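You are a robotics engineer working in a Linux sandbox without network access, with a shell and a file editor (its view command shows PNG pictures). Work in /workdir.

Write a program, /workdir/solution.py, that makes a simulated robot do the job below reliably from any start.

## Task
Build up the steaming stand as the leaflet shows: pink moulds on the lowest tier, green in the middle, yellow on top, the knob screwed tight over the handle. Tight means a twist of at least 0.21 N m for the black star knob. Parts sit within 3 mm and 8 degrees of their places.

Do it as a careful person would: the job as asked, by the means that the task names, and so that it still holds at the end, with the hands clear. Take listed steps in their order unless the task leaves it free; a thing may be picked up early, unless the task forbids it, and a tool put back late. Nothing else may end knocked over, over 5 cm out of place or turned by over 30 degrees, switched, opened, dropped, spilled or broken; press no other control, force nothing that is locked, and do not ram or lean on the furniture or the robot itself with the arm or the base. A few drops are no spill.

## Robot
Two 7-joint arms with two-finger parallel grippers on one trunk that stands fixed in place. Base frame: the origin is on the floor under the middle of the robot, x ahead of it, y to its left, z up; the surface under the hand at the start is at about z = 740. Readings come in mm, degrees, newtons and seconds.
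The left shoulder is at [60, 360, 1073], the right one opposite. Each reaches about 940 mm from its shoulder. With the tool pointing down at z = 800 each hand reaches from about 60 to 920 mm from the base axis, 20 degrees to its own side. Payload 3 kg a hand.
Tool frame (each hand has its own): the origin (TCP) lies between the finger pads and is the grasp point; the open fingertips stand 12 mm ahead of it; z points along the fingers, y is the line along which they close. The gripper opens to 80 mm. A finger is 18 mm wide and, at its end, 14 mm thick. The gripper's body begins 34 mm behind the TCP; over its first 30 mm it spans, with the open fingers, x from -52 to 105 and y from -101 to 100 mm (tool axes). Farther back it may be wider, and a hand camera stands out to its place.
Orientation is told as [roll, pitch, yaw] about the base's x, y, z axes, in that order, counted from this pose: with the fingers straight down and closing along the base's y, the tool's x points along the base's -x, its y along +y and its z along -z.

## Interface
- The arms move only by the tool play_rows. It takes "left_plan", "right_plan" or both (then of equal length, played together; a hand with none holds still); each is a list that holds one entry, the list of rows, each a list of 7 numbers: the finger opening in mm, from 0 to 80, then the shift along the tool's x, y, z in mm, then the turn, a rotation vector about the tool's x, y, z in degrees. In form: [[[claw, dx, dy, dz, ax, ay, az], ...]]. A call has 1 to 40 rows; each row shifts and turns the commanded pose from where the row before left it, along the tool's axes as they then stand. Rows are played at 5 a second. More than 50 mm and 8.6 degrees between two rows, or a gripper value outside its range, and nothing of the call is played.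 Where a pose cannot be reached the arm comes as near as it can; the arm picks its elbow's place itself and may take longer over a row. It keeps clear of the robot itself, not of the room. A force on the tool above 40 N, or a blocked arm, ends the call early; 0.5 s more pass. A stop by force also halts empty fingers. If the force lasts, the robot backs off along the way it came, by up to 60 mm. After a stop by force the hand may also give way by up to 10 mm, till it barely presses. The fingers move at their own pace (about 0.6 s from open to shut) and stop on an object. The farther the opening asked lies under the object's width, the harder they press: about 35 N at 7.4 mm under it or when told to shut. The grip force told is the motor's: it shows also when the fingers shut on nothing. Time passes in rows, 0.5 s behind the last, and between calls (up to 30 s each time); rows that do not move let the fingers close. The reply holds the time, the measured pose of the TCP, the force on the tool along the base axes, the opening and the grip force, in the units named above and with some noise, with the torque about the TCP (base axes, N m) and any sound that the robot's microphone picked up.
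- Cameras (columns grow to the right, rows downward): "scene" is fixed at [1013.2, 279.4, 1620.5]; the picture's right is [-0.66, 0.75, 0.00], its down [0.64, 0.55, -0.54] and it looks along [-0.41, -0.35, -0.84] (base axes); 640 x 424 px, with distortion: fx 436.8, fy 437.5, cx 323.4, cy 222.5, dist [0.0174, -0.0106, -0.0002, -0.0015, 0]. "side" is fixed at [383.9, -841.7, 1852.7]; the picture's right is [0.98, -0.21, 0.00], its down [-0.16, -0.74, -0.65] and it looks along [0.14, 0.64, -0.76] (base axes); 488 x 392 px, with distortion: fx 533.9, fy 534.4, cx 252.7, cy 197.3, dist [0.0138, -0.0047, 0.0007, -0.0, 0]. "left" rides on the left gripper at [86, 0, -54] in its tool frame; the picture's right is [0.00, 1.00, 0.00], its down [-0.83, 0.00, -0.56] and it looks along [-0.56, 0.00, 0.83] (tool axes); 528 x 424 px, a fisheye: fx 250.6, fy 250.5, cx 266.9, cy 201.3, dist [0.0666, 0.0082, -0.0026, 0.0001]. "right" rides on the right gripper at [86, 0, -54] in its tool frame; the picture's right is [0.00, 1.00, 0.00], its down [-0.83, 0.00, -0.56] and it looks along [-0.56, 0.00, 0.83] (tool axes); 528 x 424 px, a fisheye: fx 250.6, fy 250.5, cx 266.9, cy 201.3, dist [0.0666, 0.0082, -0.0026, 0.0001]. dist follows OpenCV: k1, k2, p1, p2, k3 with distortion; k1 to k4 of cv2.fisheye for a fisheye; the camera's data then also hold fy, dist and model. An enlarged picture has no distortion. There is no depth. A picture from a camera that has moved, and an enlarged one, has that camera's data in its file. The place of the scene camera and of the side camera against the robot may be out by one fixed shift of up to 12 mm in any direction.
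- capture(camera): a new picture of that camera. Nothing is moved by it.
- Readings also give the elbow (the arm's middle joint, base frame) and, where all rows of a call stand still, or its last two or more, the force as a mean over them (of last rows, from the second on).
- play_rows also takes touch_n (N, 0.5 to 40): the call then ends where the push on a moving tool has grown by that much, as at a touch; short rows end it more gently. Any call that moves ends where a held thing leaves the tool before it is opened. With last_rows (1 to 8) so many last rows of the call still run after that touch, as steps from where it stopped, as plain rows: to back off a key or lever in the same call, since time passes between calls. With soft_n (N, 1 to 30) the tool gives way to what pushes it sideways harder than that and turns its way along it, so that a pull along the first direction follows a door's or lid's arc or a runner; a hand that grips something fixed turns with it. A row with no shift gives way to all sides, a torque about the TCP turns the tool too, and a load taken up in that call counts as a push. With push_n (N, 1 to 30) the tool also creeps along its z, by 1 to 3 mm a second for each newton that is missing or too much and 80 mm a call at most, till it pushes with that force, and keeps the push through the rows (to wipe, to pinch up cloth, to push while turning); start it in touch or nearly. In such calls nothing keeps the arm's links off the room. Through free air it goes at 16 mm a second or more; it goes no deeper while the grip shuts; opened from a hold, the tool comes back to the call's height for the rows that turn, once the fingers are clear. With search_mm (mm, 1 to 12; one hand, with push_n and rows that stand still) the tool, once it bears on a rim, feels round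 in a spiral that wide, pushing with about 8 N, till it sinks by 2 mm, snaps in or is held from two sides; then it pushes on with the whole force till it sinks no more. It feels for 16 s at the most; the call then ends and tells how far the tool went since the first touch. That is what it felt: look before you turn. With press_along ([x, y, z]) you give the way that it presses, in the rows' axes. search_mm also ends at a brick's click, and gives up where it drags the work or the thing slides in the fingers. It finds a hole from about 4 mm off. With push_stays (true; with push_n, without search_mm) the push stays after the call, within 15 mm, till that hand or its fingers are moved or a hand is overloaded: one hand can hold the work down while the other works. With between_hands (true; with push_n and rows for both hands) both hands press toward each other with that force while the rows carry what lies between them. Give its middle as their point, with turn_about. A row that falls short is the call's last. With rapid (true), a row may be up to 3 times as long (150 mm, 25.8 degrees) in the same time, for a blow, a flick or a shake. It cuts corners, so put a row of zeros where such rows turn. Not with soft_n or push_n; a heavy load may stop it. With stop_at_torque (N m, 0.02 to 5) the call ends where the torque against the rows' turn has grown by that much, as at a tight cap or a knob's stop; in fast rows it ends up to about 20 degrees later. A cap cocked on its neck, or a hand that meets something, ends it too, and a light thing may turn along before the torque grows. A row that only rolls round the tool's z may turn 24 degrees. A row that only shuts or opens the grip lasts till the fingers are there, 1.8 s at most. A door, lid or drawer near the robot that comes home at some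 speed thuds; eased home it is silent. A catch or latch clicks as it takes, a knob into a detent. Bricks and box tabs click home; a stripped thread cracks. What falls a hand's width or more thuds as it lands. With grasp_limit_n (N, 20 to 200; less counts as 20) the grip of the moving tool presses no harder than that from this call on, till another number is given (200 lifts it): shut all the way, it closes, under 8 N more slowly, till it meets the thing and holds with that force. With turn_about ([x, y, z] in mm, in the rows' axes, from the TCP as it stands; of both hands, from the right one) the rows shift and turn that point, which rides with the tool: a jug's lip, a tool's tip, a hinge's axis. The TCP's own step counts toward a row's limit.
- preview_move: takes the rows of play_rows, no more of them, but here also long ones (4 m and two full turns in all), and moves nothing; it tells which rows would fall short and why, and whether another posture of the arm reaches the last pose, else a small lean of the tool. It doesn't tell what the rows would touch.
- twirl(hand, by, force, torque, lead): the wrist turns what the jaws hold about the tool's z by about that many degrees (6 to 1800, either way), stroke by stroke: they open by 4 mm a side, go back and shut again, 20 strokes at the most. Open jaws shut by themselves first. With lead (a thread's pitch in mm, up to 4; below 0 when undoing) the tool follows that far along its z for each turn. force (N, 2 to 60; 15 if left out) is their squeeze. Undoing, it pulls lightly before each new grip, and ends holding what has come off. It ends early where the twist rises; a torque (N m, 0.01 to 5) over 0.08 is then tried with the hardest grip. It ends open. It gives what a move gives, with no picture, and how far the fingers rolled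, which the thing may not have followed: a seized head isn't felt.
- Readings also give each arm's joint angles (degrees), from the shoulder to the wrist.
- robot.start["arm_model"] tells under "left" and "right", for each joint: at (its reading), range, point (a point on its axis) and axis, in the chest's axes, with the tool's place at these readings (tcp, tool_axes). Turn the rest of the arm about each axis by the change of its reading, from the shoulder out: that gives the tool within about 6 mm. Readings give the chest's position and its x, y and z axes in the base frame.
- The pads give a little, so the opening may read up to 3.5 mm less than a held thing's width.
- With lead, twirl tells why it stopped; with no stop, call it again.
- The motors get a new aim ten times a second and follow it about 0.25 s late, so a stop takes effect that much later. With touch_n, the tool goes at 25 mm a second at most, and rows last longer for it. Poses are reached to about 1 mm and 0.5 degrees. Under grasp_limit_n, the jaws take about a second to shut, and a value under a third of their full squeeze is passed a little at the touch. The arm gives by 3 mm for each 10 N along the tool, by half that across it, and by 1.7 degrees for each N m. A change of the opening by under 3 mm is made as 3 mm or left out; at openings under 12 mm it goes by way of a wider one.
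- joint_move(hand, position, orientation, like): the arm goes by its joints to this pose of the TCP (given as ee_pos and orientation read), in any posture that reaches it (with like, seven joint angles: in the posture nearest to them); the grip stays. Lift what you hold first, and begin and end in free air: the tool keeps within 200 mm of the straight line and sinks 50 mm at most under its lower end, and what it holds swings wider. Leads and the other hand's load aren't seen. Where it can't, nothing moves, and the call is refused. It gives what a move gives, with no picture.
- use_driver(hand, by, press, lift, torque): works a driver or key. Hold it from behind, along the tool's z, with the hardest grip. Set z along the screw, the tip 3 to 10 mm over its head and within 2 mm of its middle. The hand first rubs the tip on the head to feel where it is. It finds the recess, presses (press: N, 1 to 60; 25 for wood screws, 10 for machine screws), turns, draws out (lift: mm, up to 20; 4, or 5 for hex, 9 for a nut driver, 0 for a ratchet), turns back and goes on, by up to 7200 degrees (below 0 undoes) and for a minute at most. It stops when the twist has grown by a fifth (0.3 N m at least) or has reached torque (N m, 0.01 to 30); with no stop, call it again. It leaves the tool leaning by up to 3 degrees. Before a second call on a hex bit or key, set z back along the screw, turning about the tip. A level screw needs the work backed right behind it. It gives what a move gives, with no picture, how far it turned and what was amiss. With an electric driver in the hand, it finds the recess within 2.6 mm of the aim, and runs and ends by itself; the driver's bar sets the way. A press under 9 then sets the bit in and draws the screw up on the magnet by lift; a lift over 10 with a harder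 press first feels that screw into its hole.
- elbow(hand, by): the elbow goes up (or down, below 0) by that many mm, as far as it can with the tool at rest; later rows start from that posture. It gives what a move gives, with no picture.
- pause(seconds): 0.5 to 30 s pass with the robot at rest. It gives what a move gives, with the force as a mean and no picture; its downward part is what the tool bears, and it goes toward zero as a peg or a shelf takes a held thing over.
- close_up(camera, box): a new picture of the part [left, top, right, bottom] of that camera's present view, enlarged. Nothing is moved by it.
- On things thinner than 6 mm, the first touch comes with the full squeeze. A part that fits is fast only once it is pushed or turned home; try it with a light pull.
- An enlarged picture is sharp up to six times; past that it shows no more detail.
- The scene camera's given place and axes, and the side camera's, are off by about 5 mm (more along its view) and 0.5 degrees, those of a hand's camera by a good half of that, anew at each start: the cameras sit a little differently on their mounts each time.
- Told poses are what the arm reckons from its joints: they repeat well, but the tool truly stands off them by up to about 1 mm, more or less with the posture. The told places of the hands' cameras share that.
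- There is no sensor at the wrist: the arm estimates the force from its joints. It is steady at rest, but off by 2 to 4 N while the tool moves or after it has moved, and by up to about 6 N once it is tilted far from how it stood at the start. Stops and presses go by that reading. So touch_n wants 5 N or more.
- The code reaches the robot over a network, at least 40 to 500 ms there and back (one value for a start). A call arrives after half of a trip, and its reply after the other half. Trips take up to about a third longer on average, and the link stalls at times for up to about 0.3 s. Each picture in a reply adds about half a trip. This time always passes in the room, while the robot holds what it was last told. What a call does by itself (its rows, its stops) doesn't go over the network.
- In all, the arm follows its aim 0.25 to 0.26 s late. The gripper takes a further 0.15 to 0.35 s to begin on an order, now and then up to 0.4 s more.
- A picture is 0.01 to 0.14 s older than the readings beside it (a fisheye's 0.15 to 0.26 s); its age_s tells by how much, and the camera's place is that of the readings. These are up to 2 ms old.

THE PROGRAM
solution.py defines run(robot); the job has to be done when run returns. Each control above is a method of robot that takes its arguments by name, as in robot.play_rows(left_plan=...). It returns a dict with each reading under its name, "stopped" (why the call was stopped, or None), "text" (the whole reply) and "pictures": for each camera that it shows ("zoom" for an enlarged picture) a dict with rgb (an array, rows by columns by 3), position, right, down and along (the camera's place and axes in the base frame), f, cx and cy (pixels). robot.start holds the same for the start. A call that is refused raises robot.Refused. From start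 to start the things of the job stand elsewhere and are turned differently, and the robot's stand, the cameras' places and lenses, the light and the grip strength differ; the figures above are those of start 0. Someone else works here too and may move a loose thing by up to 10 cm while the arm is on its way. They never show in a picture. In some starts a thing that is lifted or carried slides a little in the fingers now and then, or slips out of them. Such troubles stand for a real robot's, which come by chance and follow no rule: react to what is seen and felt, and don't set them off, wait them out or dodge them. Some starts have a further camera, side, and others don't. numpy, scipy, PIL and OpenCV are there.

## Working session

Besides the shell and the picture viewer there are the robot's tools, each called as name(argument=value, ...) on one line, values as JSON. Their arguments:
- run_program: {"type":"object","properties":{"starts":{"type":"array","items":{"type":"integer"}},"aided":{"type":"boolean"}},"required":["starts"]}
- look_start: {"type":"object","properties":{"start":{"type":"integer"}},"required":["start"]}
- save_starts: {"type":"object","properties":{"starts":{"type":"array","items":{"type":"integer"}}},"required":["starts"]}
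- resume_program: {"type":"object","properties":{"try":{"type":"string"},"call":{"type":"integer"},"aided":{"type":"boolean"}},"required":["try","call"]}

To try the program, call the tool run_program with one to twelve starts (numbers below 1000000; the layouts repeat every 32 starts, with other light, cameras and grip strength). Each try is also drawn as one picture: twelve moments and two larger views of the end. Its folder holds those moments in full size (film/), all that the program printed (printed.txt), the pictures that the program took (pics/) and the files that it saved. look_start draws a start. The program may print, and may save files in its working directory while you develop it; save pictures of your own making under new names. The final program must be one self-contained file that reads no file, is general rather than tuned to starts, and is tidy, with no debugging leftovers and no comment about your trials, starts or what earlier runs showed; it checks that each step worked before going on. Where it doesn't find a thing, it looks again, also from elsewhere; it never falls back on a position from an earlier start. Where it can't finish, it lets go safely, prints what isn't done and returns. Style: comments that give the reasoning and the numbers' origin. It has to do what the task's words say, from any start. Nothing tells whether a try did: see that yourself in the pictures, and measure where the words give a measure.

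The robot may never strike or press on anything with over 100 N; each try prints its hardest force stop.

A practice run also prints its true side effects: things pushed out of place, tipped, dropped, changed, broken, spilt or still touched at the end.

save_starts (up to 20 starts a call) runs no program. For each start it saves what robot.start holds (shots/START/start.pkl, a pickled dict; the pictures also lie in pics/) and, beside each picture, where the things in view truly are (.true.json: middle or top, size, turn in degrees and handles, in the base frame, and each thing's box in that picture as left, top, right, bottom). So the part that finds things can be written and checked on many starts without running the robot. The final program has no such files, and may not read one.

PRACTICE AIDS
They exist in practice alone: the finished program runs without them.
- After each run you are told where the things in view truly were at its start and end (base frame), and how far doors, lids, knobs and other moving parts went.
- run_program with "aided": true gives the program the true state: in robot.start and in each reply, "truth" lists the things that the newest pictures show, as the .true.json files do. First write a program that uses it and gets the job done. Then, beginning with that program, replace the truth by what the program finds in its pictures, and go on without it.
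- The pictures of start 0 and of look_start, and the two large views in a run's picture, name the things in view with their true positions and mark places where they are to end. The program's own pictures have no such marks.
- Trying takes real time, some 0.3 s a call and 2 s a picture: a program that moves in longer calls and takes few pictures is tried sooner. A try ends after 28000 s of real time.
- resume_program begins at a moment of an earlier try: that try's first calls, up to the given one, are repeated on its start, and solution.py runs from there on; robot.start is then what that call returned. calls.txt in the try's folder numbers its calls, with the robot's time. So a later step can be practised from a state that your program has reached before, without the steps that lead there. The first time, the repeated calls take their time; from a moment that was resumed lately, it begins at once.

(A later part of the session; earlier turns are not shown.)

```bash
cd /workdir; for s in 46 42 44; do echo "=== $s"; grep -E "^== (scr|uns|sli|ins|rig)|PRINT|^twirl|^twist|SOUND|^left|gain|^on " runs/051_start$s/log.txt | cut -c1-170 | awk '/screw_down/{f=1} f' | awk '{k=$1} k=="gain" {printf "%s ", $0; next} {print}' | head -64; done; sed -n 1134,1162p runs/051_start46/log.txt | cut -c1-260
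```

```text
=== 46
== screw_down c356 t=745 right
twirl 45.4 {'stopped': None, 'clock': 809.7, 'fingers rolled': 990.0, 'strokes': 7}
twirl 45.4 {'stopped': None, 'clock': 872.7, 'fingers rolled': 910.0, 'strokes': 6}
twirl 45.4 {'stopped': None, 'clock': 900.6, 'fingers rolled': 215.0, 'strokes': 3}
twist 0.45 0.09
on 0.97 [ 1.43  0.73 -0.02] 0.1 42.34
== inspect c388 t=931
   gain 234.0    gain 304.8    gain 100.2    gain 27.8 PRINT Setback: a mould has left its ring.
== inspect c400 t=960
   gain 689.2    gain 98.2    gain 146.8    gain 51.6 == unscrew c417 t=1001 left
twist 0.33 0.12
twist 0.2 0.08
twirl 45.4 {'stopped': None, 'clock': 1127.1, 'fingers rolled': -810.0, 'strokes': 6}
twirl 45.4 {'stopped': None, 'clock': 1203.1, 'fingers rolled': -880.0, 'strokes': 6}
twirl 29.3 {'stopped': 'it has come off its thread and is still held', 'clock': 1249.2, 'fingers rolled': -540.0, 'strokes': 4}
== right c499 t=1294 ('yellow mould', array([581.24,  71.15, 864.38]))
== inspect c519 t=1348
   gain 61.4    gain 147.4 == right c528 t=1367 ('yellow mould', array([671.4 , -10.36, 860.36]))
== inspect c549 t=1425
== right c560 t=1449 ('yellow mould', array([ 462.5, -180. ,  757.5]))
== right c571 t=1478 ('yellow mould', array([462.5, 220. , 757.5]))
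== inspect c614 t=1563
   gain 118.0 PRINT Setback: a mould has left its ring.
== inspect c626 t=1592
== slide_on c643 t=1630 left
left 0 2.92
on 0.86 [-0.28 -0.36  0.03] 0.81 0.32
== inspect c653 t=1648
left 0 7.56
== screw_down c673 t=1693 left
twirl 45.2 {'stopped': 'it turns too hard, or the strokes slip, at about 0.42 N m', 'clock': 1723.1, 'fingers rolled': 71.0, 'strokes': 4}
twirl 47.0 {'stopped': 'it turns too hard, or the strokes slip, at about 0.40 N m', 'clock': 1754.1, 'fingers rolled': 57.0, 'strokes': 4}
twirl 46.3 {'stopped': 'it turns too hard, or the strokes slip, at about 0.44 N m', 'clock': 1784.8, 'fingers rolled': 52.0, 'strokes': 4}
twirl 0.0 {'stopped': 'the grip shut on nothing', 'clock': 1822.9, 'fingers rolled': 118.0, 'strokes': 4}
twirl 0.0 {'stopped': 'the jaws are shut, and hold nothing', 'clock': 1825.0, 'fingers rolled': 0.0, 'strokes': 0}
PRINT Setback: row 1 steps farther than a row can; nothing moved.
PRINT Setback: row 1 steps farther than a row can; nothing moved.
PRINT Setback: row 1 steps farther than a row can; nothing moved.
PRINT Setback: row 1 steps farther than a row can; nothing moved.
PRINT Setback: row 1 steps farther than a row can; nothing moved.
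PRINT Setback: row 1 steps farther than a row can; nothing moved.
PRINT Setback: row 1 steps farther than a row can; nothing moved.
PRINT Setback: row 1 steps farther than a row can; nothing moved.
PRINT Setback: row 1 steps farther than a row can; nothing moved.
PRINT Setback: row 1 steps farther than a row can; nothing moved.
PRINT Not done, because row 1 steps farther than a row can; nothing moved. Still to do: tighten the knob.
=== 42
== screw_down c398 t=950 right
twirl 45.4 {'stopped': None, 'clock': 1017.4, 'fingers rolled': 990.0, 'strokes': 7}
twirl 45.5 {'stopped': None, 'clock': 1077.8, 'fingers rolled': 551.0, 'strokes': 7}
twirl 47.0 {'stopped': None, 'clock': 1137.2, 'fingers rolled': 574.0, 'strokes': 5}
twist 0.59 0.2
on 0.99 [ 0.74 -0.63  0.18] 0.34 17.13
== inspect c430 t=1171
   gain 43.6 PRINT Setback: a mould has left its ring.
== inspect c442 t=1202
   gain 74.6 == unscrew c462 t=1257 left
twist 0.26 -0.1
twist 0.11 -0.03
twirl 48.4 {'stopped': None, 'clock': 1397.7, 'fingers rolled': -750.0, 'strokes': 5}
twirl 48.2 {'stopped': None, 'clock': 1461.1, 'fingers rolled': -720.0, 'strokes': 5}
twirl 31.3 {'stopped': 'it has come off its thread and is still held', 'clock': 1523.3, 'fingers rolled': -720.0, 'strokes': 5}
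== inspect c532 t=1540
   gain 22.0    gain 53.4 PRINT Setback: a mould has left its ring.
== inspect c546 t=1568
   gain 3.2    gain 85.6 == inspect c570 t=1635
   gain 89.6 PRINT Setback: the yellow mould is no longer where it was seen.
== inspect c625 t=1791
   gain 636.8    gain 100.0 == right c638 t=1826 ('yellow mould', array([724.86, -19.45, 862.54]))
== inspect c660 t=1886
   gain 87.2 == inspect c681 t=1940
   gain 457.6 == right c693 t=1979 ('green mould', array([723.8 , -25.71, 815.09]))
== inspect c714 t=2042
   gain 700.8    gain 566.0    gain 604.8 == right c726 t=2079 ('green mould', array([656.37, -24.77, 818.38]))
== inspect c747 t=2143
   gain 569.8    gain 573.0 == right c756 t=2167 ('green mould', array([ 705.71, -101.77,  816.41]))
== inspect c777 t=2224
   gain 519.4 == right c788 t=2252 ('green mould', array([634.7 , -95.18, 814.73]))
== inspect c808 t=2310
== right c820 t=2348 ('yellow mould', array([ 522.5, -280. ,  757.5]))
== right c831 t=2378 ('green mould', array([362.5, 180. , 757.5]))
== right c842 t=2412 ('green mould', array([ 742.5, -300. ,  757.5]))
== right c853 t=2440 ('green mould', array([462.5,  20. , 757.5]))
== right c864 t=2475 ('green mould', array([742.5, 180. , 757.5]))
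== inspect c940 t=2638
== slide_on c957 t=2676 right
left 0 2.59
on 0.77 [-0.85 -0.22  0.48] 0.39 -0.05
== inspect c1033 t=2840
== slide_on c1048 t=2880 right
left 0 3.35
on 0.77 [-0.22 -0.19 -0.  ] 0.14 -0.22
== inspect c1058 t=2900
left 0 7.04
== screw_down c1078 t=2952 left
twirl 45.4 {'stopped': None, 'clock': 3007.4, 'fingers rolled': 1000.0, 'strokes': 6}
twirl 45.4 {'stopped': None, 'clock': 3067.8, 'fingers rolled': 561.0, 'strokes': 7}
twirl 48.2 {'stopped': None, 'clock': 3141.2, 'fingers rolled': 554.0, 'strokes': 8}
twist 0.48 0.01
on 0.97 [ 0.64 -0.8   0.38] 0.09 -15.55
== inspect c1110 t=3174
   gain 43.2 PRINT Setback: a mould has left its ring.
== inspect c1124 t=3205
PRINT Done: all parts are on the stand, and the knob is tight.
=== 44
== screw_down c346 t=873 left
twirl 45.2 {'stopped': None, 'clock': 937.8, 'fingers rolled': 1000.0, 'strokes': 7}
twirl 45.2 {'stopped': None, 'clock': 1004.9, 'fingers rolled': 1000.0, 'strokes': 7}
twirl 45.0 {'stopped': None, 'clock': 1021.0, 'fingers rolled': 115.0, 'strokes': 2}
twist 0.04 0.04
twist 0.36 0.01
on 0.97 [ 0.24 -0.81 -0.16] 0.16 44.88
== inspect c403 t=1102
   gain 130.8    gain 143.6    gain 16.0 PRINT Setback: a mould has left its ring.
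== inspect c417 t=1141
   gain 189.6    gain 99.2 == unscrew c436 t=1195 right
twist 0.32 0.03
twirl 45.2 {'stopped': None, 'clock': 1324.3, 'fingers rolled': -940.0, 'strokes': 6}
twirl 45.2 {'stopped': None, 'clock': 1387.3, 'fingers rolled': -720.0, 'strokes': 5}
twirl 31.2 {'stopped': 'it has come off its thread and is still held', 'clock': 1452.0, 'fingers rolled': -551.0, 'strokes': 7}
== right c493 t=1500 ('yellow mould', array([646.1 ,   8.94, 861.29]))
== inspect c512 t=1554
   gain 184.8 == inspect c569 t=1708
   gain 244.6    gain 178.8 PRINT Setback: a mould has left its ring.
== inspect c581 t=1744
   gain 410.6    gain 364.0 == right c597 t=1785 ('green mould', array([643.8 ,  18.83, 815.41]))
== inspect c618 t=1849
   gain 303.0 == right c629 t=1880 ('green mould', array([715.27, -79.44, 813.85]))
== inspect c650 t=1946
== right c661 t=1978 ('yellow mould', array([ 402.5, -120. ,  757.5]))
== right c672 t=2016 ('green mould', array([ 362.5, -240. ,  757.5]))
== right c683 t=2052 ('green mould', array([342.5, 220. , 757.5]))
== inspect c726 t=2161
== slide_on c743 t=2210 right
left 0 3.28
on 0.71 [ 0.06 -0.05  0.74] 0.27 0.08
== inspect c819 t=2389
== slide_on c836 t=2437 right
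left 0 3.01
on 0.75 [-0.05 -0.11  0.39] 0.45 -0.32
== inspect c846 t=2459
left 0 7.39
== screw_down c866 t=2517 right
twirl 45.2 {'stopped': None, 'clock': 2580.7, 'fingers rolled': 980.0, 'strokes': 6}
twirl 45.2 {'stopped': None, 'clock': 2643.9, 'fingers rolled': 910.0, 'strokes': 6}
twirl 45.2 {'stopped': None, 'clock': 2672.0, 'fingers rolled': 225.0, 'strokes': 3}
twist 0.19 -0.07
on 0.64 [-2.97  2.    4.68] 0.49 -30.48
PRINT Setback: the knob does not sit on the post.
== inspect c902 t=2724
== screw_down c921 t=2782 left
twist 0.58 0.05
on 0.98 [ 1.03  0.74 -0.01] 0.07 18.96
== inspect c950 t=2822
PRINT Done: all parts are on the stand, and the knob is tight.
== pick c662 t=1668 left ('knob', array([400., -80., 740.]))
  play c663 left 26  -> [400.9  -79.7  814.46 195.2    0.  ] w 45.6 F [-0.4 -2.3 -2.1] J [ 35  27  16 125 -15  29  78] 
fit 247 left knob 1 m 0.6 s 1.0 at [390.09 -82.89 740.  ] yaw 152.45 lean 0.0 d [ 1.34 -0.39  0.  ]
  play c665 left 5  -> [390.5  -83.   800.16 197.2    0.  ] w 45.6 F [ 1.  -0.9 -2. ] J [ 37  29  15 126 -16  27  82] 
  play c666 left 5 {'touch_n': 7.0} -> [390.2  -82.8  760.26 197.6    0.  ] w 45.6 F [-0.1 -1.3 -0.4] J [ 39  34  13 124 -18  24  83] 
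  play c667 left 1  -> [390.2  -82.7  760.26 197.6    0.  ] w 29.1 F [-0.1 -1.3 -0.5] J [ 39  34  13 124 -18  24  84] 
  play c668 left 1  -> [390.2  -82.7  760.26 197.6    0.  ] w 29.1 F [-0.2 -1.3 -0.5] J [ 39  34  13 124 -18  24  83] 
  play c669 left 21  -> [699.8   39.6  967.56 195.    -0.1 ] w 29.1 F [-0.4  0.9 -0.6] J [19 36 10 83 -7 62 45] 
fit 248 left knob 1 m 0.67 s 0.94 at [698.34  38.79 953.18] yaw 150.14 lean 0.65 d [-1.34 -0.74  5.88]
fit 249 left knob 1 m 0.96 s 0.9 at [706.78  41.13 953.37] yaw 143.02 lean 42.25 d [7.09 1.6  6.07]
fit 250 left post 1 m 0.96 s 0.89 at [635.92  23.69 740.  ] yaw 4.27 lean 0.0 d [ 1.28  0.97 -0.  ]
fit 251 left post 1 m 0.96 s 0.89 at [635.93  23.65 740.  ] yaw -4.0 lean 0.0 d [ 0.04 -0.32 -0.  ]
  play c672 left 12  -> [640.1   25.2  954.26 192.87  42.1 ] w 29.1 F [-3.1 -1.1 -1.6] J [ 14  59  18  47  11 109  41] 
  play c673 left 5 {'touch_n': 7.0} -> [640.6   25.4  942.26 192.83  42.2 ] w 29.1 F [-1.6 -1.8 -0.7] J [ 14  60  18  48  11 108  41] stopped in row 2 (left hand): TOUCH
left 0 7.56
== screw_down c673 t=1693 left
   CALL twirl {'hand': 'left', 'by': 1000.0, 'force': 2, 'lead': 1.25} | it turns too hard, or the strokes slip, at about 0.42 N m | fingers rolled: 71.0 strokes: 4 stopped: it turns too hard, or the strokes slip, at about 0.42 N m
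twirl 45.2 {'stopped': 'it turns too hard, or the strokes slip, at about 0.42 N m', 'clock': 1723.1, 'fingers rolled': 71.0, 'strokes': 4}
   CALL twirl {'hand': 'left', 'by': 1000.0, 'force': 2, 'lead': 1.25} | it turns too hard, or the strokes slip, at about 0.40 N m | fingers rolled: 57.0 strokes: 4 stopped: it turns too hard, or the strokes slip, at about 0.40 N m
twirl 47.0 {'stopped': 'it turns too hard, or the strokes slip, at about 0.40 N m', 'clock': 1754.1, 'fingers rolled': 57.0, 'strokes': 4}
   CALL twirl {'hand': 'left', 'by': 1000.0, 'force': 2, 'lead': 1.25} | it turns too hard, or the strokes slip, at about 0.44 N m | fingers rolled: 52.0 strokes: 4 stopped: it turns too hard, or the strokes slip, at about 0.44 N m
twirl 46.3 {'stopped': 'it turns too hard, or the strokes slip, at about 0.44 N m', 'clock': 1784.8, 'fingers rolled': 52.0, 'strokes': 4}
   CALL twirl {'hand': 'left', 'by': 1000.0, 'force': 2, 'lead': 1.25} | the grip shut on nothing | fingers rolled: 118.0 strokes: 4 stopped: the grip shut on nothing
twirl 0.0 {'stopped': 'the grip shut on nothing', 'clock': 1822.9, 'fingers rolled': 118.0, 'strokes': 4}
   CALL twirl {'hand': 'left', 'by': 1000.0, 'force': 2, 'lead': 1.25} | the jaws are shut, and hold nothing | fingers rolled: 0.0 strokes: 0 stopped: the jaws are shut, and hold nothing
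twirl 0.0 {'stopped': 'the jaws are shut, and hold nothing', 'clock': 1825.0, 'fingers rolled': 0.0, 'strokes': 0}
  play c679 left 1  -> [633.4   26.1  954.06 125.62  15.72] w 46.1 F [-3.1 -0.9 -1.5] J [ 10  58  26  51   5 107 -29] 
  play c680 left 1  -> [633.4   26.1  954.06 125.62  15.72] w 46.1 F [-3.1 -0.9 -1.5] J [ 10  58  26  51   5 107 -29] 
  play c681 left 6  -> [633.4   26.1  954.06 125.62  15.72] w 46.1 F [-3.1 -0.9 -1.5] J [ 10  58  26  51   5 107 -29] ?
```

View /workdir/runs/051_start46/film.png

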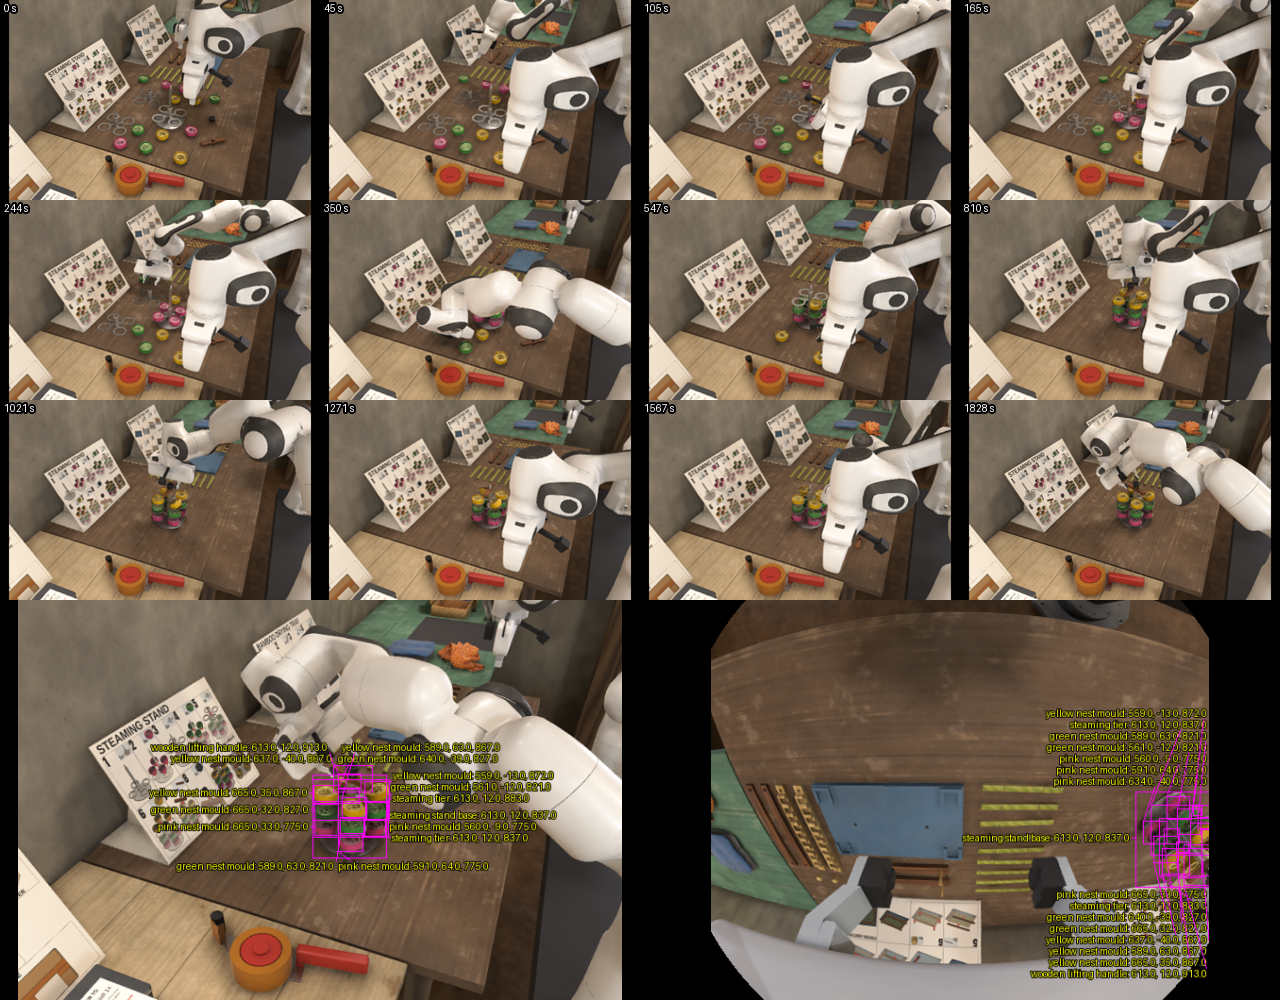

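```bash
cd /workdir; cat dev/jolts.py | head -30; for d in runs/04[3-9]*; do echo "=== $d"; awk '/== screw_down/{f=1} /== inspect/{f=0} f' $d/log.txt | grep -E "WATCH|^twirl|^twist|CALL twirl" | sed 's/tier:/T/g; s/WATCH//; s/ | fingers.*//; s/^twirl.*rolled.:/   rolled/' | cut -c1-190 | head -24; done 2>/dev/null | head -150
```

```text
import re,glob,sys
for d in sorted(glob.glob('runs/0[2-9]*')):
    if len(sys.argv)>1 and d[5:8]<sys.argv[1]: continue
    try: L=open(d+'/log.txt').read().split('\n')
    except: continue
    step='';out=[];tw=[];state=set();n=0
    for l in L:
        if l.startswith('== '):
            w=l.split()[1]
            if w=='pick': step='pick '+l.split("('")[1].split("'")[0]
            elif w in('screw_on','screw_down','unscrew','right'): step=w
        m=re.search(r"CALL twirl.*'by': ([-0-9.]+).*?'force': ([0-9.]+)",l)
        if m: tw.append(f"{float(m[1]):.0f}/{m[2]}");step='twirl'+str(len(tw))
        if 'stop_at_torque' in l and 'CALL' in l: step='tighten'
        if 'WATCH' in l:
            spun=[x for x in re.findall(r"([gy]\d):dz(-?\d+) t(\d+) dyaw(-?\d+)",l) if abs(int(x[1]))<3 and abs(int(x[3]))>3 and step.startswith(('tw','ti','scr'))]
            bad={x[0] for x in re.findall(r"([gy]\d):dz(-?\d+) t(\d+)",l) if int(x[2])>6}
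            if bad-state: out.append(f"JOLT@{step}")
            elif spun: out.append(f"spun@{step}")
            state|=bad
    if tw or out: print(d[5:],' '.join(tw),'|',' '.join(out[:5]))
=== runs/043_start11
=== runs/043_start12
=== runs/043_start13
=== runs/043_start6
=== runs/044_start11
=== runs/044_start6
=== runs/045_start15
=== runs/045_start17
=== runs/045_start19
=== runs/045_start21
=== runs/046_start17
   CALL twirl {'hand': 'right', 'by': 1000.0, 'force': 3, 'lead': 1.25} | None
   rolled 1000.0, 'strokes': 7}
    c977 base [692.  -8.] -87.0 Tz883 t0 y-4 | Tz837 t0 y2 | handle:z913 t0 y-1
   CALL twirl {'hand': 'right', 'by': 1000.0, 'force': 3, 'lead': 1.25} | None
   rolled 1000.0, 'strokes': 7}
    c979 base [692.  -8.] -87.0 Tz883 t0 y-4 | Tz837 t0 y1 | handle:z913 t0 y-1
   CALL twirl {'hand': 'right', 'by': 115.0, 'force': 3, 'lead': 1.25} | None
   rolled 115.0, 'strokes': 3}
    c981 base [692.  -8.] -87.0 Tz883 t0 y-4 | Tz837 t0 y1 | handle:z913 t0 y-1
twist 0.46 0.16
    c1009 base [692.  -7.] -88.0 Tz883 t0 y-5 | Tz837 t0 y1 | handle:z913 t0 y-2
    c1011 base [692.  -7.] -88.0 Tz883 t0 y-5 | Tz837 t0 y1 | handle:z913 t0 y-2
=== runs/047_start22
   CALL twirl {'hand': 'left', 'by': 1000.0, 'force': 3, 'lead': 1.25} | None | stops so far: 1 fingers rolled: 1000.0 strokes: 7
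   rolled 1000.0, 'strokes': 7}
    c351 base [653. -20.] -89.0 Tz837 t0 y0 | Tz883 t0 y0 | handle:z913 t0 y0
   CALL twirl {'hand': 'left', 'by': 1000.0, 'force': 3, 'lead': 1.25} | None | stops so far: 1 fingers rolled: 1000.0 strokes: 7
   rolled 1000.0, 'strokes': 7}
    c353 base [653. -20.] -89.0 Tz837 t0 y0 | Tz883 t0 y0 | handle:z913 t0 y0
   CALL twirl {'hand': 'left', 'by': 115.0, 'force': 3, 'lead': 1.25} | None | stops so far: 1 fingers rolled: 115.0 strokes: 2
   rolled 115.0, 'strokes': 2}
    c355 base [653. -20.] -89.0 Tz837 t0 y0 | Tz883 t0 y0 | handle:z913 t0 y0
twist 0.65 0.18
    c383 base [657. -21.] -94.0 Tz837 t0 y0 | Tz883 t0 y0 | handle:z913 t0 y0
    c385 base [657. -21.] -94.0 Tz837 t0 y0 | Tz883 t0 y0 | handle:z913 t0 y0
=== runs/047_start24
   CALL twirl {'hand': 'right', 'by': 1000.0, 'force': 3, 'lead': 1.25} | None | stops so far: 1 fingers rolled: 990.0 strokes: 7
   rolled 990.0, 'strokes': 7}
    c353 base [646. -28.] -93.0 Tz837 t0 y-1 | Tz883 t0 y0 | handle:z913 t0 y-1
   CALL twirl {'hand': 'right', 'by': 1000.0, 'force': 3, 'lead': 1.25} | None | stops so far: 1 fingers rolled: 880.0 strokes: 6
   rolled 880.0, 'strokes': 6}
    c355 base [646. -28.] -93.0 Tz837 t0 y-1 | Tz883 t0 y0 | handle:z913 t0 y-1
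   CALL twirl {'hand': 'right', 'by': 245.0, 'force': 3, 'lead': 1.25} | None | stops so far: 1 fingers rolled: 245.0 strokes: 3
   rolled 245.0, 'strokes': 3}
    c357 BAD base [647. -28.] -93.0 Tz837 t0 y-1 | g3:dz0 t0 dyaw-30 | g2:dz0 t0 dyaw-4 | g1:dz0 t0 dyaw30 | g0:dz9 t0 dyaw41 | Tz883 t0 y-1 | y1:dz0 t0 dyaw9 | y0:dz5 t13 dyaw-14 | y2:dz9 t
twist 0.39 0.09
    c385 BAD base [649. -26.] -96.0 Tz837 t0 y0 | g0:dz9 t0 dyaw0 | Tz883 t0 y0 | y0:dz5 t13 dyaw0 | y2:dz9 t0 dyaw0 | y3:dz6 t29 dyaw0 | handle:z913 t0 y-1
    c387 BAD base [649. -26.] -96.0 Tz837 t0 y0 | g0:dz9 t0 dyaw0 | Tz883 t0 y0 | y0:dz5 t13 dyaw0 | y2:dz9 t0 dyaw0 | y3:dz6 t29 dyaw0 | handle:z913 t0 y-1
=== runs/047_start27
   CALL twirl {'hand': 'left', 'by': 1000.0, 'force': 3, 'lead': 1.25} | None
   rolled 1000.0, 'strokes': 7}
    c381 base [707. -12.] -86.0 Tz837 t0 y-1 | Tz883 t0 y0 | handle:z913 t0 y0
   CALL twirl {'hand': 'left', 'by': 1000.0, 'force': 3, 'lead': 1.25} | None
   rolled 930.0, 'strokes': 6}
    c383 base [706. -12.] -86.0 Tz837 t0 y-1 | Tz883 t0 y0 | handle:z913 t0 y0
   CALL twirl {'hand': 'left', 'by': 185.0, 'force': 3, 'lead': 1.25} | None
   rolled 185.0, 'strokes': 3}
    c385 base [706. -12.] -86.0 Tz837 t0 y-1 | Tz883 t0 y0 | handle:z913 t0 y0
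twist 0.2 -0.04
    c413 base [708. -13.] -88.0 Tz837 t0 y0 | Tz883 t0 y0 | handle:z913 t0 y0
twist 0.27 -0.04
    c439 base [708. -12.] -89.0 Tz837 t0 y0 | Tz883 t0 y0 | handle:z913 t0 y0
    c441 base [708. -12.] -89.0 Tz837 t0 y0 | Tz883 t0 y0 | handle:z913 t0 y0
=== runs/047_start4
   CALL twirl {'hand': 'right', 'by': 1000.0, 'force': 3, 'lead': 1.25} | None
   rolled 1000.0, 'strokes': 7}
    c578 base [695. -39.] -90.0 Tz883 t0 y1 | Tz837 t0 y1 | handle:z913 t0 y0
   CALL twirl {'hand': 'right', 'by': 1000.0, 'force': 3, 'lead': 1.25} | None
   rolled 970.0, 'strokes': 6}
    c580 BAD base [695. -38.] -90.0 Tz883 t0 y0 | g1:dz6 t26 dyaw-41 | g2:dz0 t0 dyaw24 | g3:dz6 t27 dyaw-3 | g0:dz0 t0 dyaw-4 | Tz837 t0 y1 | handle:z913 t0 y0
   CALL twirl {'hand': 'right', 'by': 145.0, 'force': 3, 'lead': 1.25} | None
   rolled 145.0, 'strokes': 3}
    c582 BAD base [695. -39.] -90.0 Tz883 t0 y0 | g1:dz6 t26 dyaw0 | g3:dz6 t27 dyaw0 | Tz837 t0 y1 | handle:z913 t0 y0
twist 0.42 -0.0
    c610 BAD base [696. -36.] -99.0 Tz883 t0 y-1 | g1:dz6 t22 dyaw-3 | g3:dz6 t27 dyaw-2 | g0:dz0 t0 dyaw-4 | Tz837 t0 y0 | handle:z913 t0 y-1
    c612 BAD base [696. -36.] -99.0 Tz883 t0 y-1 | g1:dz6 t22 dyaw0 | g3:dz6 t27 dyaw0 | Tz837 t0 y0 | handle:z913 t0 y-1
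=== runs/048_start24
=== runs/049_start4
```

```bash
cd /workdir; python3 dev/jolts.py | cut -c1-170 | tail -60; for s in 26 28 29 30 31 34; do echo -n "050_$s: "; grep -E "^twirl" runs/050_start$s/log.txt | sed "s/.*rolled': //; s/'strokes'://" | tr '\n' ' '; grep "== screw_down" runs/050_start$s/log.txt | head -1; done; for s in 32 33 35 37 40 41 42 44 45 46 48; do echo -n "051_$s: "; grep -E "^twirl" runs/051_start$s/log.txt | head -3| sed "s/.*rolled': //; s/'strokes'://" | tr '\n' ' '; grep "== screw_down" runs/051_start$s/log.txt | head -1; done
```

```text
028_start5  | JOLT@
029_start5  | JOLT@ JOLT@
030_start5  | JOLT@ spun@tighten spun@tighten
032_start27  | JOLT@pick yellow mould
032_start5  | JOLT@pick green mould JOLT@pick green mould JOLT@pick yellow mould
032_start8  | JOLT@pick green mould JOLT@pick green mould JOLT@pick green mould JOLT@pick green mould JOLT@pick yellow mould
032_start9  | JOLT@pick yellow mould JOLT@pick yellow mould
035_start1  | JOLT@pick green mould
035_start5  | JOLT@pick yellow mould
035_start8  | JOLT@pick yellow mould JOLT@pick yellow mould
035_start9  | JOLT@pick green mould
040_start1  | JOLT@pick green mould
040_start5  | JOLT@tighten
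040_start8  | JOLT@tighten
040_start9  | JOLT@pick green mould JOLT@tighten
041_start8  | JOLT@tighten
042_start8 360/3 360/3 360/3 360/3 -360/3 -360/3 -360/3 360/2 360/2 360/2 -360/6 -360/6 -360/6 360/6 360/6 360/6 | 
043_start11 1800/3 1119/3 209/3 | JOLT@pick green mould JOLT@twirl3
043_start12 1800/3 1319/3 419/3 | 
043_start13 1800/3 1269/3 379/3 | 
043_start6 1800/3 1199/3 299/3 | spun@twirl3
045_start15 1000/3 1000/3 1000/3 1000/3 1000/3 1000/3 1000/3 1000/3 1000/3 1000/3 1000/3 1000/3 1000/3 1000/3 1000/3 1000/3 1000/3 1000/3 1000/3 1000/3 1000/3 1000/3 1000
045_start17 1000/3 1000/3 1000/3 1000/3 711/3 176/3 148/3 148/3 148/3 148/3 | JOLT@pick yellow mould JOLT@pick yellow mould JOLT@pick yellow mould JOLT@twirl1
045_start19 1000/3 1000/3 1000/3 1000/3 1000/3 1000/3 1000/3 1000/3 1000/3 1000/3 1000/3 1000/3 1000/3 1000/3 1000/3 1000/3 1000/3 1000/3 1000/3 1000/3 1000/3 1000/3 1000
045_start21 1000/3 1000/3 1000/3 1000/3 1000/3 1000/3 1000/3 1000/3 1000/3 1000/3 | 
046_start17 1000/3 1000/3 115/3 | JOLT@ JOLT@pick yellow mould
047_start22 1000/3 1000/3 115/3 | 
047_start24 1000/3 1000/3 245/3 -1000/3 -1000/3 -1000/3 | JOLT@twirl3
047_start27 1000/3 1000/3 185/3 | 
047_start4 1000/3 1000/3 145/3 -1000/3 -1000/3 | JOLT@twirl2 spun@tighten JOLT@twirl4 spun@twirl5
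048_start24 -1000/2 -1000/2 -1000/2 | JOLT@
049_start4 -1000/2 -1000/2 -1000/2 | JOLT@ spun@tighten JOLT@twirl2 JOLT@right
050_start26 1000/2 1000/2 205/2 | 
050_start28 1000/2 1000/2 305/2 | 
050_start29 1000/2 1000/2 831/2 47/2 | 
050_start30 1000/2 1000/2 165/2 | 
050_start31 1000/2 1000/2 285/2 | 
050_start34 1000/2 1000/2 265/2 | 
051_start32 1000/2 1000/2 115/2 | 
051_start33 1000/2 1000/2 225/2 | 
051_start35 1000/2 1000/2 115/2 | 
051_start37 1000/2 1000/2 285/2 | 
051_start40 1000/2 1000/2 195/2 | 
051_start41 1000/2 1000/2 135/2 | 
051_start42 1000/2 1000/2 574/2 -1000/2 -1000/2 -1000/2 1000/2 1000/2 554/2 | 
051_start44 1000/2 1000/2 115/2 -1000/2 -1000/2 -1000/2 1000/2 1000/2 225/2 | 
051_start45 1000/2 1000/2 255/2 | 
051_start46 1000/2 1000/2 215/2 -1000/2 -1000/2 -1000/2 1000/2 1000/2 1000/2 1000/2 1000/2 | 
051_start48 1000/2 1000/2 205/2 | 
050_26: 1000.0,  6} 910.0,  6} 205.0,  3} == screw_down c343 t=756 left
050_28: 910.0,  8} 900.0,  6} 305.0,  6} == screw_down c508 t=1231 right
050_29: 960.0,  6} 324.0,  9} 784.0,  9} 47.0,  3} == screw_down c354 t=705 right
050_30: 1000.0,  7} 950.0,  6} 165.0,  3} == screw_down c474 t=1045 right
050_31: 930.0,  6} 900.0,  6} 285.0,  3} == screw_down c519 t=1195 right
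050_34: 950.0,  6} 900.0,  6} 265.0,  3} == screw_down c394 t=892 right
051_32: 1000.0,  7} 1000.0,  7} 115.0,  3} == screw_down c378 t=784 left
051_33: 1000.0,  6} 890.0,  6} 225.0,  3} == screw_down c345 t=815 left
051_35: 1000.0,  7} 1000.0,  7} 115.0,  2} == screw_down c347 t=783 left
051_37: 920.0,  6} 910.0,  6} 285.0,  3} == screw_down c438 t=987 right
051_40: 1000.0,  6} 920.0,  6} 195.0,  3} == screw_down c374 t=851 left
051_41: 1000.0,  7} 980.0,  6} 135.0,  3} == screw_down c346 t=770 right
051_42: 990.0,  7} 551.0,  7} 574.0,  5} == screw_down c398 t=950 right
051_44: 1000.0,  7} 1000.0,  7} 115.0,  2} == screw_down c346 t=873 left
051_45: 950.0,  6} 910.0,  6} 255.0,  3} == screw_down c333 t=686 right
051_46: 990.0,  7} 910.0,  6} 215.0,  3} == screw_down c356 t=745 right
051_48: 990.0,  7} 920.0,  6} 205.0,  3} == screw_down c349 t=898 right
```

```bash
cd /workdir; ls runs | awk -F_ '$1>=30 && $1<=42' | tr '\n' ' '; echo; sed -n '/def screw_on/,/def [a-z_]*(self/p' runs/041_start8/solution.py | head -60; for d in runs/040_start* runs/041_start*; do echo "=== $d"; awk '/== screw_/{f=1} f' $d/log.txt | grep -E "WATCH|play.*(torque|push)" | sed 's/tier:/T/g; s/WATCH//; s/ F .*J [^]]*\]//' | cut -c1-170 | head -22; done | head -110
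```

```text
030_start5 031_start5 032_start27 032_start5 032_start8 032_start9 033_start5 034_start5 035_start1 035_start5 035_start8 035_start9 036_start9 037_start9 038_start9 039_start9 040_start1 040_start5 040_start8 040_start9 041_start8 042_start8 
    def screw_on(self, hand):
        """Screws the held knob down, stroke by stroke, until it is tight."""
        if np.hypot(*(hand.carried().at - self.stand[0].at)[:2]) > STUD_R:  # else it is on its thread already
            self.lower(hand, 0, THREAD + 4)
        pose, lowest = hand.pose.copy(), hand.pose[2] - hand.carried().at[2] + self.seats("knob", "")[0].at[2]
        in_hand, hand.held = hand.held, None
        for _ in range(16):  # the thread takes nine or ten strokes
            if self.stroke(hand):
                break
            pose[2] = max(pose[2] - PITCH * (pose[3] - hand.pose[3]) / 360, lowest)
            # Going back by whole lobes keeps the same firm grip.
            hand.play(rolls(-45 * ((hand.roll_room()[1] - 15) // 45)))
            pose[3] = hand.pose[3]
            hand.move(pose)
            hand.grip(0)
            if abs(hand.width - GRASPS["knob"].width) > 4:
                raise Blocked("the knob is no longer between the fingers")
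        else:
            raise Blocked("the knob does not get tight")
        knob = in_hand.moved(axes=hand.axes @ in_hand.axes)
        hand.move(raised(hand.pose, 40))
        self.confirm(hand, knob)

    # ----- The whole job -----

    def next_part(self):
=== runs/040_start1
=== runs/040_start5
    c327 base [699.  31.] -79.0 Tz837 t0 y-1 | Tz883 t0 y1 | handle:z913 t0 y4
    c328 base [699.  31.] -79.0 Tz837 t0 y-1 | Tz883 t0 y1 | handle:z913 t0 y4
   CALL play_rows {'stop_at_torque': 0.3, 'push_n': 15, 'push_stays': True} | None | right joints allow a turn about the tool's z of: [40.0, -310.0]
  play c331 right 4 {'stop_at_torque': 0.3, 'push_n': 15, 'push_stays': True} -> [698.8   31.3  947.06 109.9   -0.  ] w 29.0 
  play c332 right 6 {'push_n': 1} -> [698.8   31.2  947.06 109.9   -0.  ] w 29.0 
   CALL play_rows {'stop_at_torque': 0.3, 'push_n': 15, 'push_stays': True} | None | right joints allow a turn about the tool's z of: [50.0, -300.0]
  play c339 right 15 {'stop_at_torque': 0.3, 'push_n': 15, 'push_stays': True} -> [698.9   32.3  946.06 123.7   -0.1 ] w 29.0 
  play c340 right 6 {'push_n': 1} -> [699.1   32.   946.26 123.7    0.  ] w 29.0 
   CALL play_rows {'stop_at_torque': 0.3, 'push_n': 15, 'push_stays': True} | None | right joints allow a turn about the tool's z of: [50.0, -300.0]
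  play c347 right 13 {'stop_at_torque': 0.3, 'push_n': 15, 'push_stays': True} -> [699.5   31.2  944.76 125.4   -0.1 ] w 29.0 
  play c348 right 6 {'push_n': 1} -> [699.5   31.2  944.76 125.4   -0.1 ] w 29.0 
   CALL play_rows {'stop_at_torque': 0.3, 'push_n': 15, 'push_stays': True} | None | right joints allow a turn about the tool's z of: [50.0, -300.0]
  play c355 right 13 {'stop_at_torque': 0.3, 'push_n': 15, 'push_stays': True} -> [698.8   32.5  945.56 128.5    0.  ] w 29.0 
  play c356 right 6 {'push_n': 1} -> [698.9   32.5  945.56 128.5    0.  ] w 29.0 
   CALL play_rows {'stop_at_torque': 0.3, 'push_n': 15, 'push_stays': True} | None | right joints allow a turn about the tool's z of: [50.0, -300.0]
  play c363 right 13 {'stop_at_torque': 0.3, 'push_n': 15, 'push_stays': True} -> [699.5   31.5  943.96 131.2    0.  ] w 29.0 
  play c364 right 6 {'push_n': 1} -> [699.5   31.5  943.96 131.3   -0.1 ] w 29.0 
   CALL play_rows {'stop_at_torque': 0.3, 'push_n': 15, 'push_stays': True} | None | right joints allow a turn about the tool's z of: [50.0, -300.0]
  play c371 right 13 {'stop_at_torque': 0.3, 'push_n': 15, 'push_stays': True} -> [699.7   31.5  943.36 133.4   -0.2 ] w 29.0 
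  play c372 right 6 {'push_n': 1} -> [699.5   31.6  943.46 133.3   -0.3 ] w 29.0 
   CALL play_rows {'stop_at_torque': 0.3, 'push_n': 15, 'push_stays': True} | None | right joints allow a turn about the tool's z of: [50.0, -300.0]
  play c379 right 13 {'stop_at_torque': 0.3, 'push_n': 15, 'push_stays': True} -> [699.1   31.6  941.86 134.3   -0.1 ] w 29.0 
=== runs/040_start8
    c311 base [723. -23.] -88.0 Tz837 t0 y-1 | Tz883 t0 y-1 | handle:z913 t0 y0
    c312 base [723. -23.] -88.0 Tz837 t0 y-1 | Tz883 t0 y-1 | handle:z913 t0 y0
   CALL play_rows {'stop_at_torque': 0.3, 'push_n': 15, 'push_stays': True} | None | left joints allow a turn about the tool's z of: [50.0, -300.0]
  play c315 left 15 {'stop_at_torque': 0.3, 'push_n': 15, 'push_stays': True} -> [723.3  -23.   945.36 -17.3    0.6 ] w 29.0 
  play c316 left 6 {'push_n': 1} -> [723.3  -23.   945.36 -17.2    0.6 ] w 29.0 
   CALL play_rows {'stop_at_torque': 0.3, 'push_n': 15, 'push_stays': True} | None | left joints allow a turn about the tool's z of: [50.0, -300.0]
  play c323 left 14 {'stop_at_torque': 0.3, 'push_n': 15, 'push_stays': True} -> [724.4  -23.   943.76 -20.5    0.8 ] w 29.0 
  play c324 left 6 {'push_n': 1} -> [724.2  -22.9  943.86 -20.4    0.5 ] w 29.0 
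   CALL play_rows {'stop_at_torque': 0.3, 'push_n': 15, 'push_stays': True} | None | left joints allow a turn about the tool's z of: [50.0, -300.0]
  play c331 left 14 {'stop_at_torque': 0.3, 'push_n': 15, 'push_stays': True} -> [724.3  -23.   943.96 -21.6    1.  ] w 29.0 
  play c332 left 6 {'push_n': 1} -> [723.2  -21.8  943.86 -21.5    0.7 ] w 29.0 
   CALL play_rows {'stop_at_torque': 0.3, 'push_n': 15, 'push_stays': True} | None | left joints allow a turn about the tool's z of: [50.0, -300.0]
  play c339 left 14 {'stop_at_torque': 0.3, 'push_n': 15, 'push_stays': True} -> [724.6  -22.3  942.96 -22.     0.8 ] w 29.0 
  play c340 left 6 {'push_n': 1} -> [723.3  -21.4  942.86 -22.     0.6 ] w 29.0 
   CALL play_rows {'stop_at_torque': 0.3, 'push_n': 15, 'push_stays': True} | None | left joints allow a turn about the tool's z of: [50.0, -300.0]
  play c347 left 14 {'stop_at_torque': 0.3, 'push_n': 15, 'push_stays': True} -> [723.3  -21.6  941.66 -22.2    0.3 ] w 29.0 
  play c348 left 6 {'push_n': 1} -> [723.3  -21.7  941.76 -22.3    0.2 ] w 29.0 
   CALL play_rows {'stop_at_torque': 0.3, 'push_n': 15, 'push_stays': True} | None | left joints allow a turn about the tool's z of: [50.0, -300.0]
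  play c355 left 14 {'stop_at_torque': 0.3, 'push_n': 15, 'push_stays': True} -> [725.8  -22.1  940.96 -22.9    1.1 ] w 29.0 
  play c356 left 6 {'push_n': 1} -> [724.4  -21.6  940.66 -22.99   0.8 ] w 29.0 
   CALL play_rows {'stop_at_torque': 0.3, 'push_n': 15, 'push_stays': True} | None | left joints allow a turn about the tool's z of: [50.0, -300.0]
  play c363 left 13 {'stop_at_torque': 0.3, 'push_n': 15, 'push_stays': True} -> [726.1  -22.8  940.56 -22.9    1.  ] w 29.0 
=== runs/040_start9
    c467 base [712. -16.] -83.0 Tz837 t0 y6 | Tz883 t0 y0 | handle:z913 t0 y-1
    c468 base [712. -16.] -83.0 Tz837 t0 y6 | Tz883 t0 y0 | handle:z913 t0 y-1
   CALL play_rows {'stop_at_torque': 0.3, 'push_n': 15, 'push_stays': True} | None | right joints allow a turn about the tool's z of: [50.0, -300.0]
  play c471 right 10 {'stop_at_torque': 0.3, 'push_n': 15, 'push_stays': True} -> [711.3  -15.6  946.15 135.3   -0.2 ] w 29.1 
  play c472 right 6 {'push_n': 1} -> [711.2  -15.6  946.15 135.3   -0.2 ] w 29.1 
   CALL play_rows {'stop_at_torque': 0.3, 'push_n': 15, 'push_stays': True} | None | right joints allow a turn about the tool's z of: [60.0, -300.0]
  play c479 right 13 {'stop_at_torque': 0.3, 'push_n': 15, 'push_stays': True} -> [712.   -16.3  945.45 140.1    0.  ] w 29.1 
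  play c480 right 6 {'push_n': 1} -> [711.9  -16.4  945.55 140.1    0.  ] w 29.1 
   CALL play_rows {'stop_at_torque': 0.3, 'push_n': 15, 'push_stays': True} | None | right joints allow a turn about the tool's z of: [60.0, -300.0]
  play c487 right 14 {'stop_at_torque': 0.3, 'push_n': 15, 'push_stays': True} -> [711.9  -14.6  944.25 138.7   -0.2 ] w 29.1 
  play c488 right 6 {'push_n': 1} -> [711.8  -14.7  944.25 138.8   -0.1 ] w 29.1 
   CALL play_rows {'stop_at_torque': 0.3, 'push_n': 15, 'push_stays': True} | None | right joints allow a turn about the tool's z of: [60.0, -300.0]
  play c495 right 14 {'stop_at_torque': 0.3, 'push_n': 15, 'push_stays': True} -> [712.4  -15.6  943.65 137.4   -0.3 ] w 29.1 
  play c496 right 6 {'push_n': 1} -> [712.3  -15.7  943.65 137.4   -0.3 ] w 29.1 
   CALL play_rows {'stop_at_torque': 0.3, 'push_n': 15, 'push_stays': True} | None | right joints allow a turn about the tool's z of: [60.0, -300.0]
  play c503 right 14 {'stop_at_torque': 0.3, 'push_n': 15, 'push_stays': True} -> [711.8  -15.3  943.35 136.7   -0.1 ] w 29.1 
  play c504 right 6 {'push_n': 1} -> [711.8  -15.3  943.35 136.7   -0.1 ] w 29.1 
   CALL play_rows {'stop_at_torque': 0.3, 'push_n': 15, 'push_stays': True} | None | right joints allow a turn about the tool's z of: [60.0, -300.0]
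  play c511 right 14 {'stop_at_torque': 0.3, 'push_n': 15, 'push_stays': True} -> [711.6  -15.1  941.35 136.4   -0.2 ] w 29.1 
  play c512 right 6 {'push_n': 1} -> [711.6  -15.2  941.45 136.4   -0.2 ] w 29.1 
   CALL play_rows {'stop_at_torque': 0.3, 'push_n': 15, 'push_stays': True} | None | right joints allow a turn about the tool's z of: [60.0, -300.0]
  play c519 right 14 {'stop_at_torque': 0.3, 'push_n': 15, 'push_stays': True} -> [711.6  -15.5  941.05 136.5   -0.2 ] w 29.1 
=== runs/041_start8
    c312 base [723. -23.] -88.0 Tz837 t0 y-1 | Tz883 t0 y-1 | handle:z913 t0 y0
    c313 base [723. -23.] -88.0 Tz837 t0 y-1 | Tz883 t0 y-1 | handle:z913 t0 y0
   CALL play_rows {'stop_at_torque': 0.3, 'push_n': 15, 'push_stays': True} | None | left joints allow a turn about the tool's z of: [50.0, -300.0]
  play c318 left 15 {'stop_at_torque': 0.3, 'push_n': 15, 'push_stays': True} -> [725.1  -22.7  945.46 -17.4    0.8 ] w 29.0 
  play c320 left 6 {'push_n': 1} -> [723.7  -22.8  945.46 -17.3    0.5 ] w 29.0 
   CALL play_rows {'stop_at_torque': 0.3, 'push_n': 15, 'push_stays': True} | None | left joints allow a turn about the tool's z of: [50.0, -300.0]
  play c330 left 14 {'stop_at_torque': 0.3, 'push_n': 15, 'push_stays': True} -> [725.2  -23.1  943.76 -20.7    1.  ] w 29.0 
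  play c332 left 6 {'push_n': 1} -> [725.   -23.   943.86 -20.7    1.  ] w 29.0 
   CALL play_rows {'stop_at_torque': 0.3, 'push_n': 15, 'push_stays': True} | None | left joints allow a turn about the tool's z of: [50.0, -300.0]
  play c342 left 14 {'stop_at_torque': 0.3, 'push_n': 15, 'push_stays': True} -> [726.4  -23.4  944.36 -21.1    1.  ] w 29.0 
  play c344 left 6 {'push_n': 1} -> [724.7  -21.3  944.16 -21.3    0.5 ] w 29.0 
   CALL play_rows {'stop_at_torque': 0.3, 'push_n': 15, 'push_stays': True} | stopped in row 6 (left hand): the torque grew by the amount asked; the commanded pose is now
  play c354 left 14 {'stop_at_torque': 0.3, 'push_n': 15, 'push_stays': True} -> [725.4  -20.9  943.96 165.6   -1.1 ] w 29.0 stopped in row 6 (left hand): the torque grew
  play c356 left 7 {'push_n': 15, 'push_stays': True} -> [725.7  -20.7  943.96 159.5   -1.2 ] w 29.0 
  play c358 left 1 {'push_n': 15, 'push_stays': True} -> [725.8  -20.7  943.86 157.9   -1.3 ] w 29.0 
  play c360 left 1 {'push_n': 15, 'push_stays': True} -> [725.8  -21.   943.76 155.8   -1.4 ] w 29.0 
  play c362 left 1 {'push_n': 15, 'push_stays': True} -> [726.   -21.1  943.86 153.9   -1.3 ] w 29.0 
  play c364 left 1 {'push_n': 15, 'push_stays': True} -> [726.   -20.8  943.76 151.8   -1.4 ] w 29.0 
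  play c366 left 1 {'push_n': 15, 'push_stays': True} -> [726.   -20.8  943.76 149.7   -1.5 ] w 29.0 
  play c368 left 1 {'push_n': 15, 'push_stays': True} -> [726.1  -20.8  943.66 147.8   -1.5 ] w 29.0 
  play c370 left 1 {'push_n': 15, 'push_stays': True} -> [726.2  -20.7  943.66 145.7   -1.5 ] w 29.0 
  play c372 left 1 {'push_n': 15, 'push_stays': True} -> [726.3  -20.7  943.66 143.7   -1.5 ] w 29.0 
```

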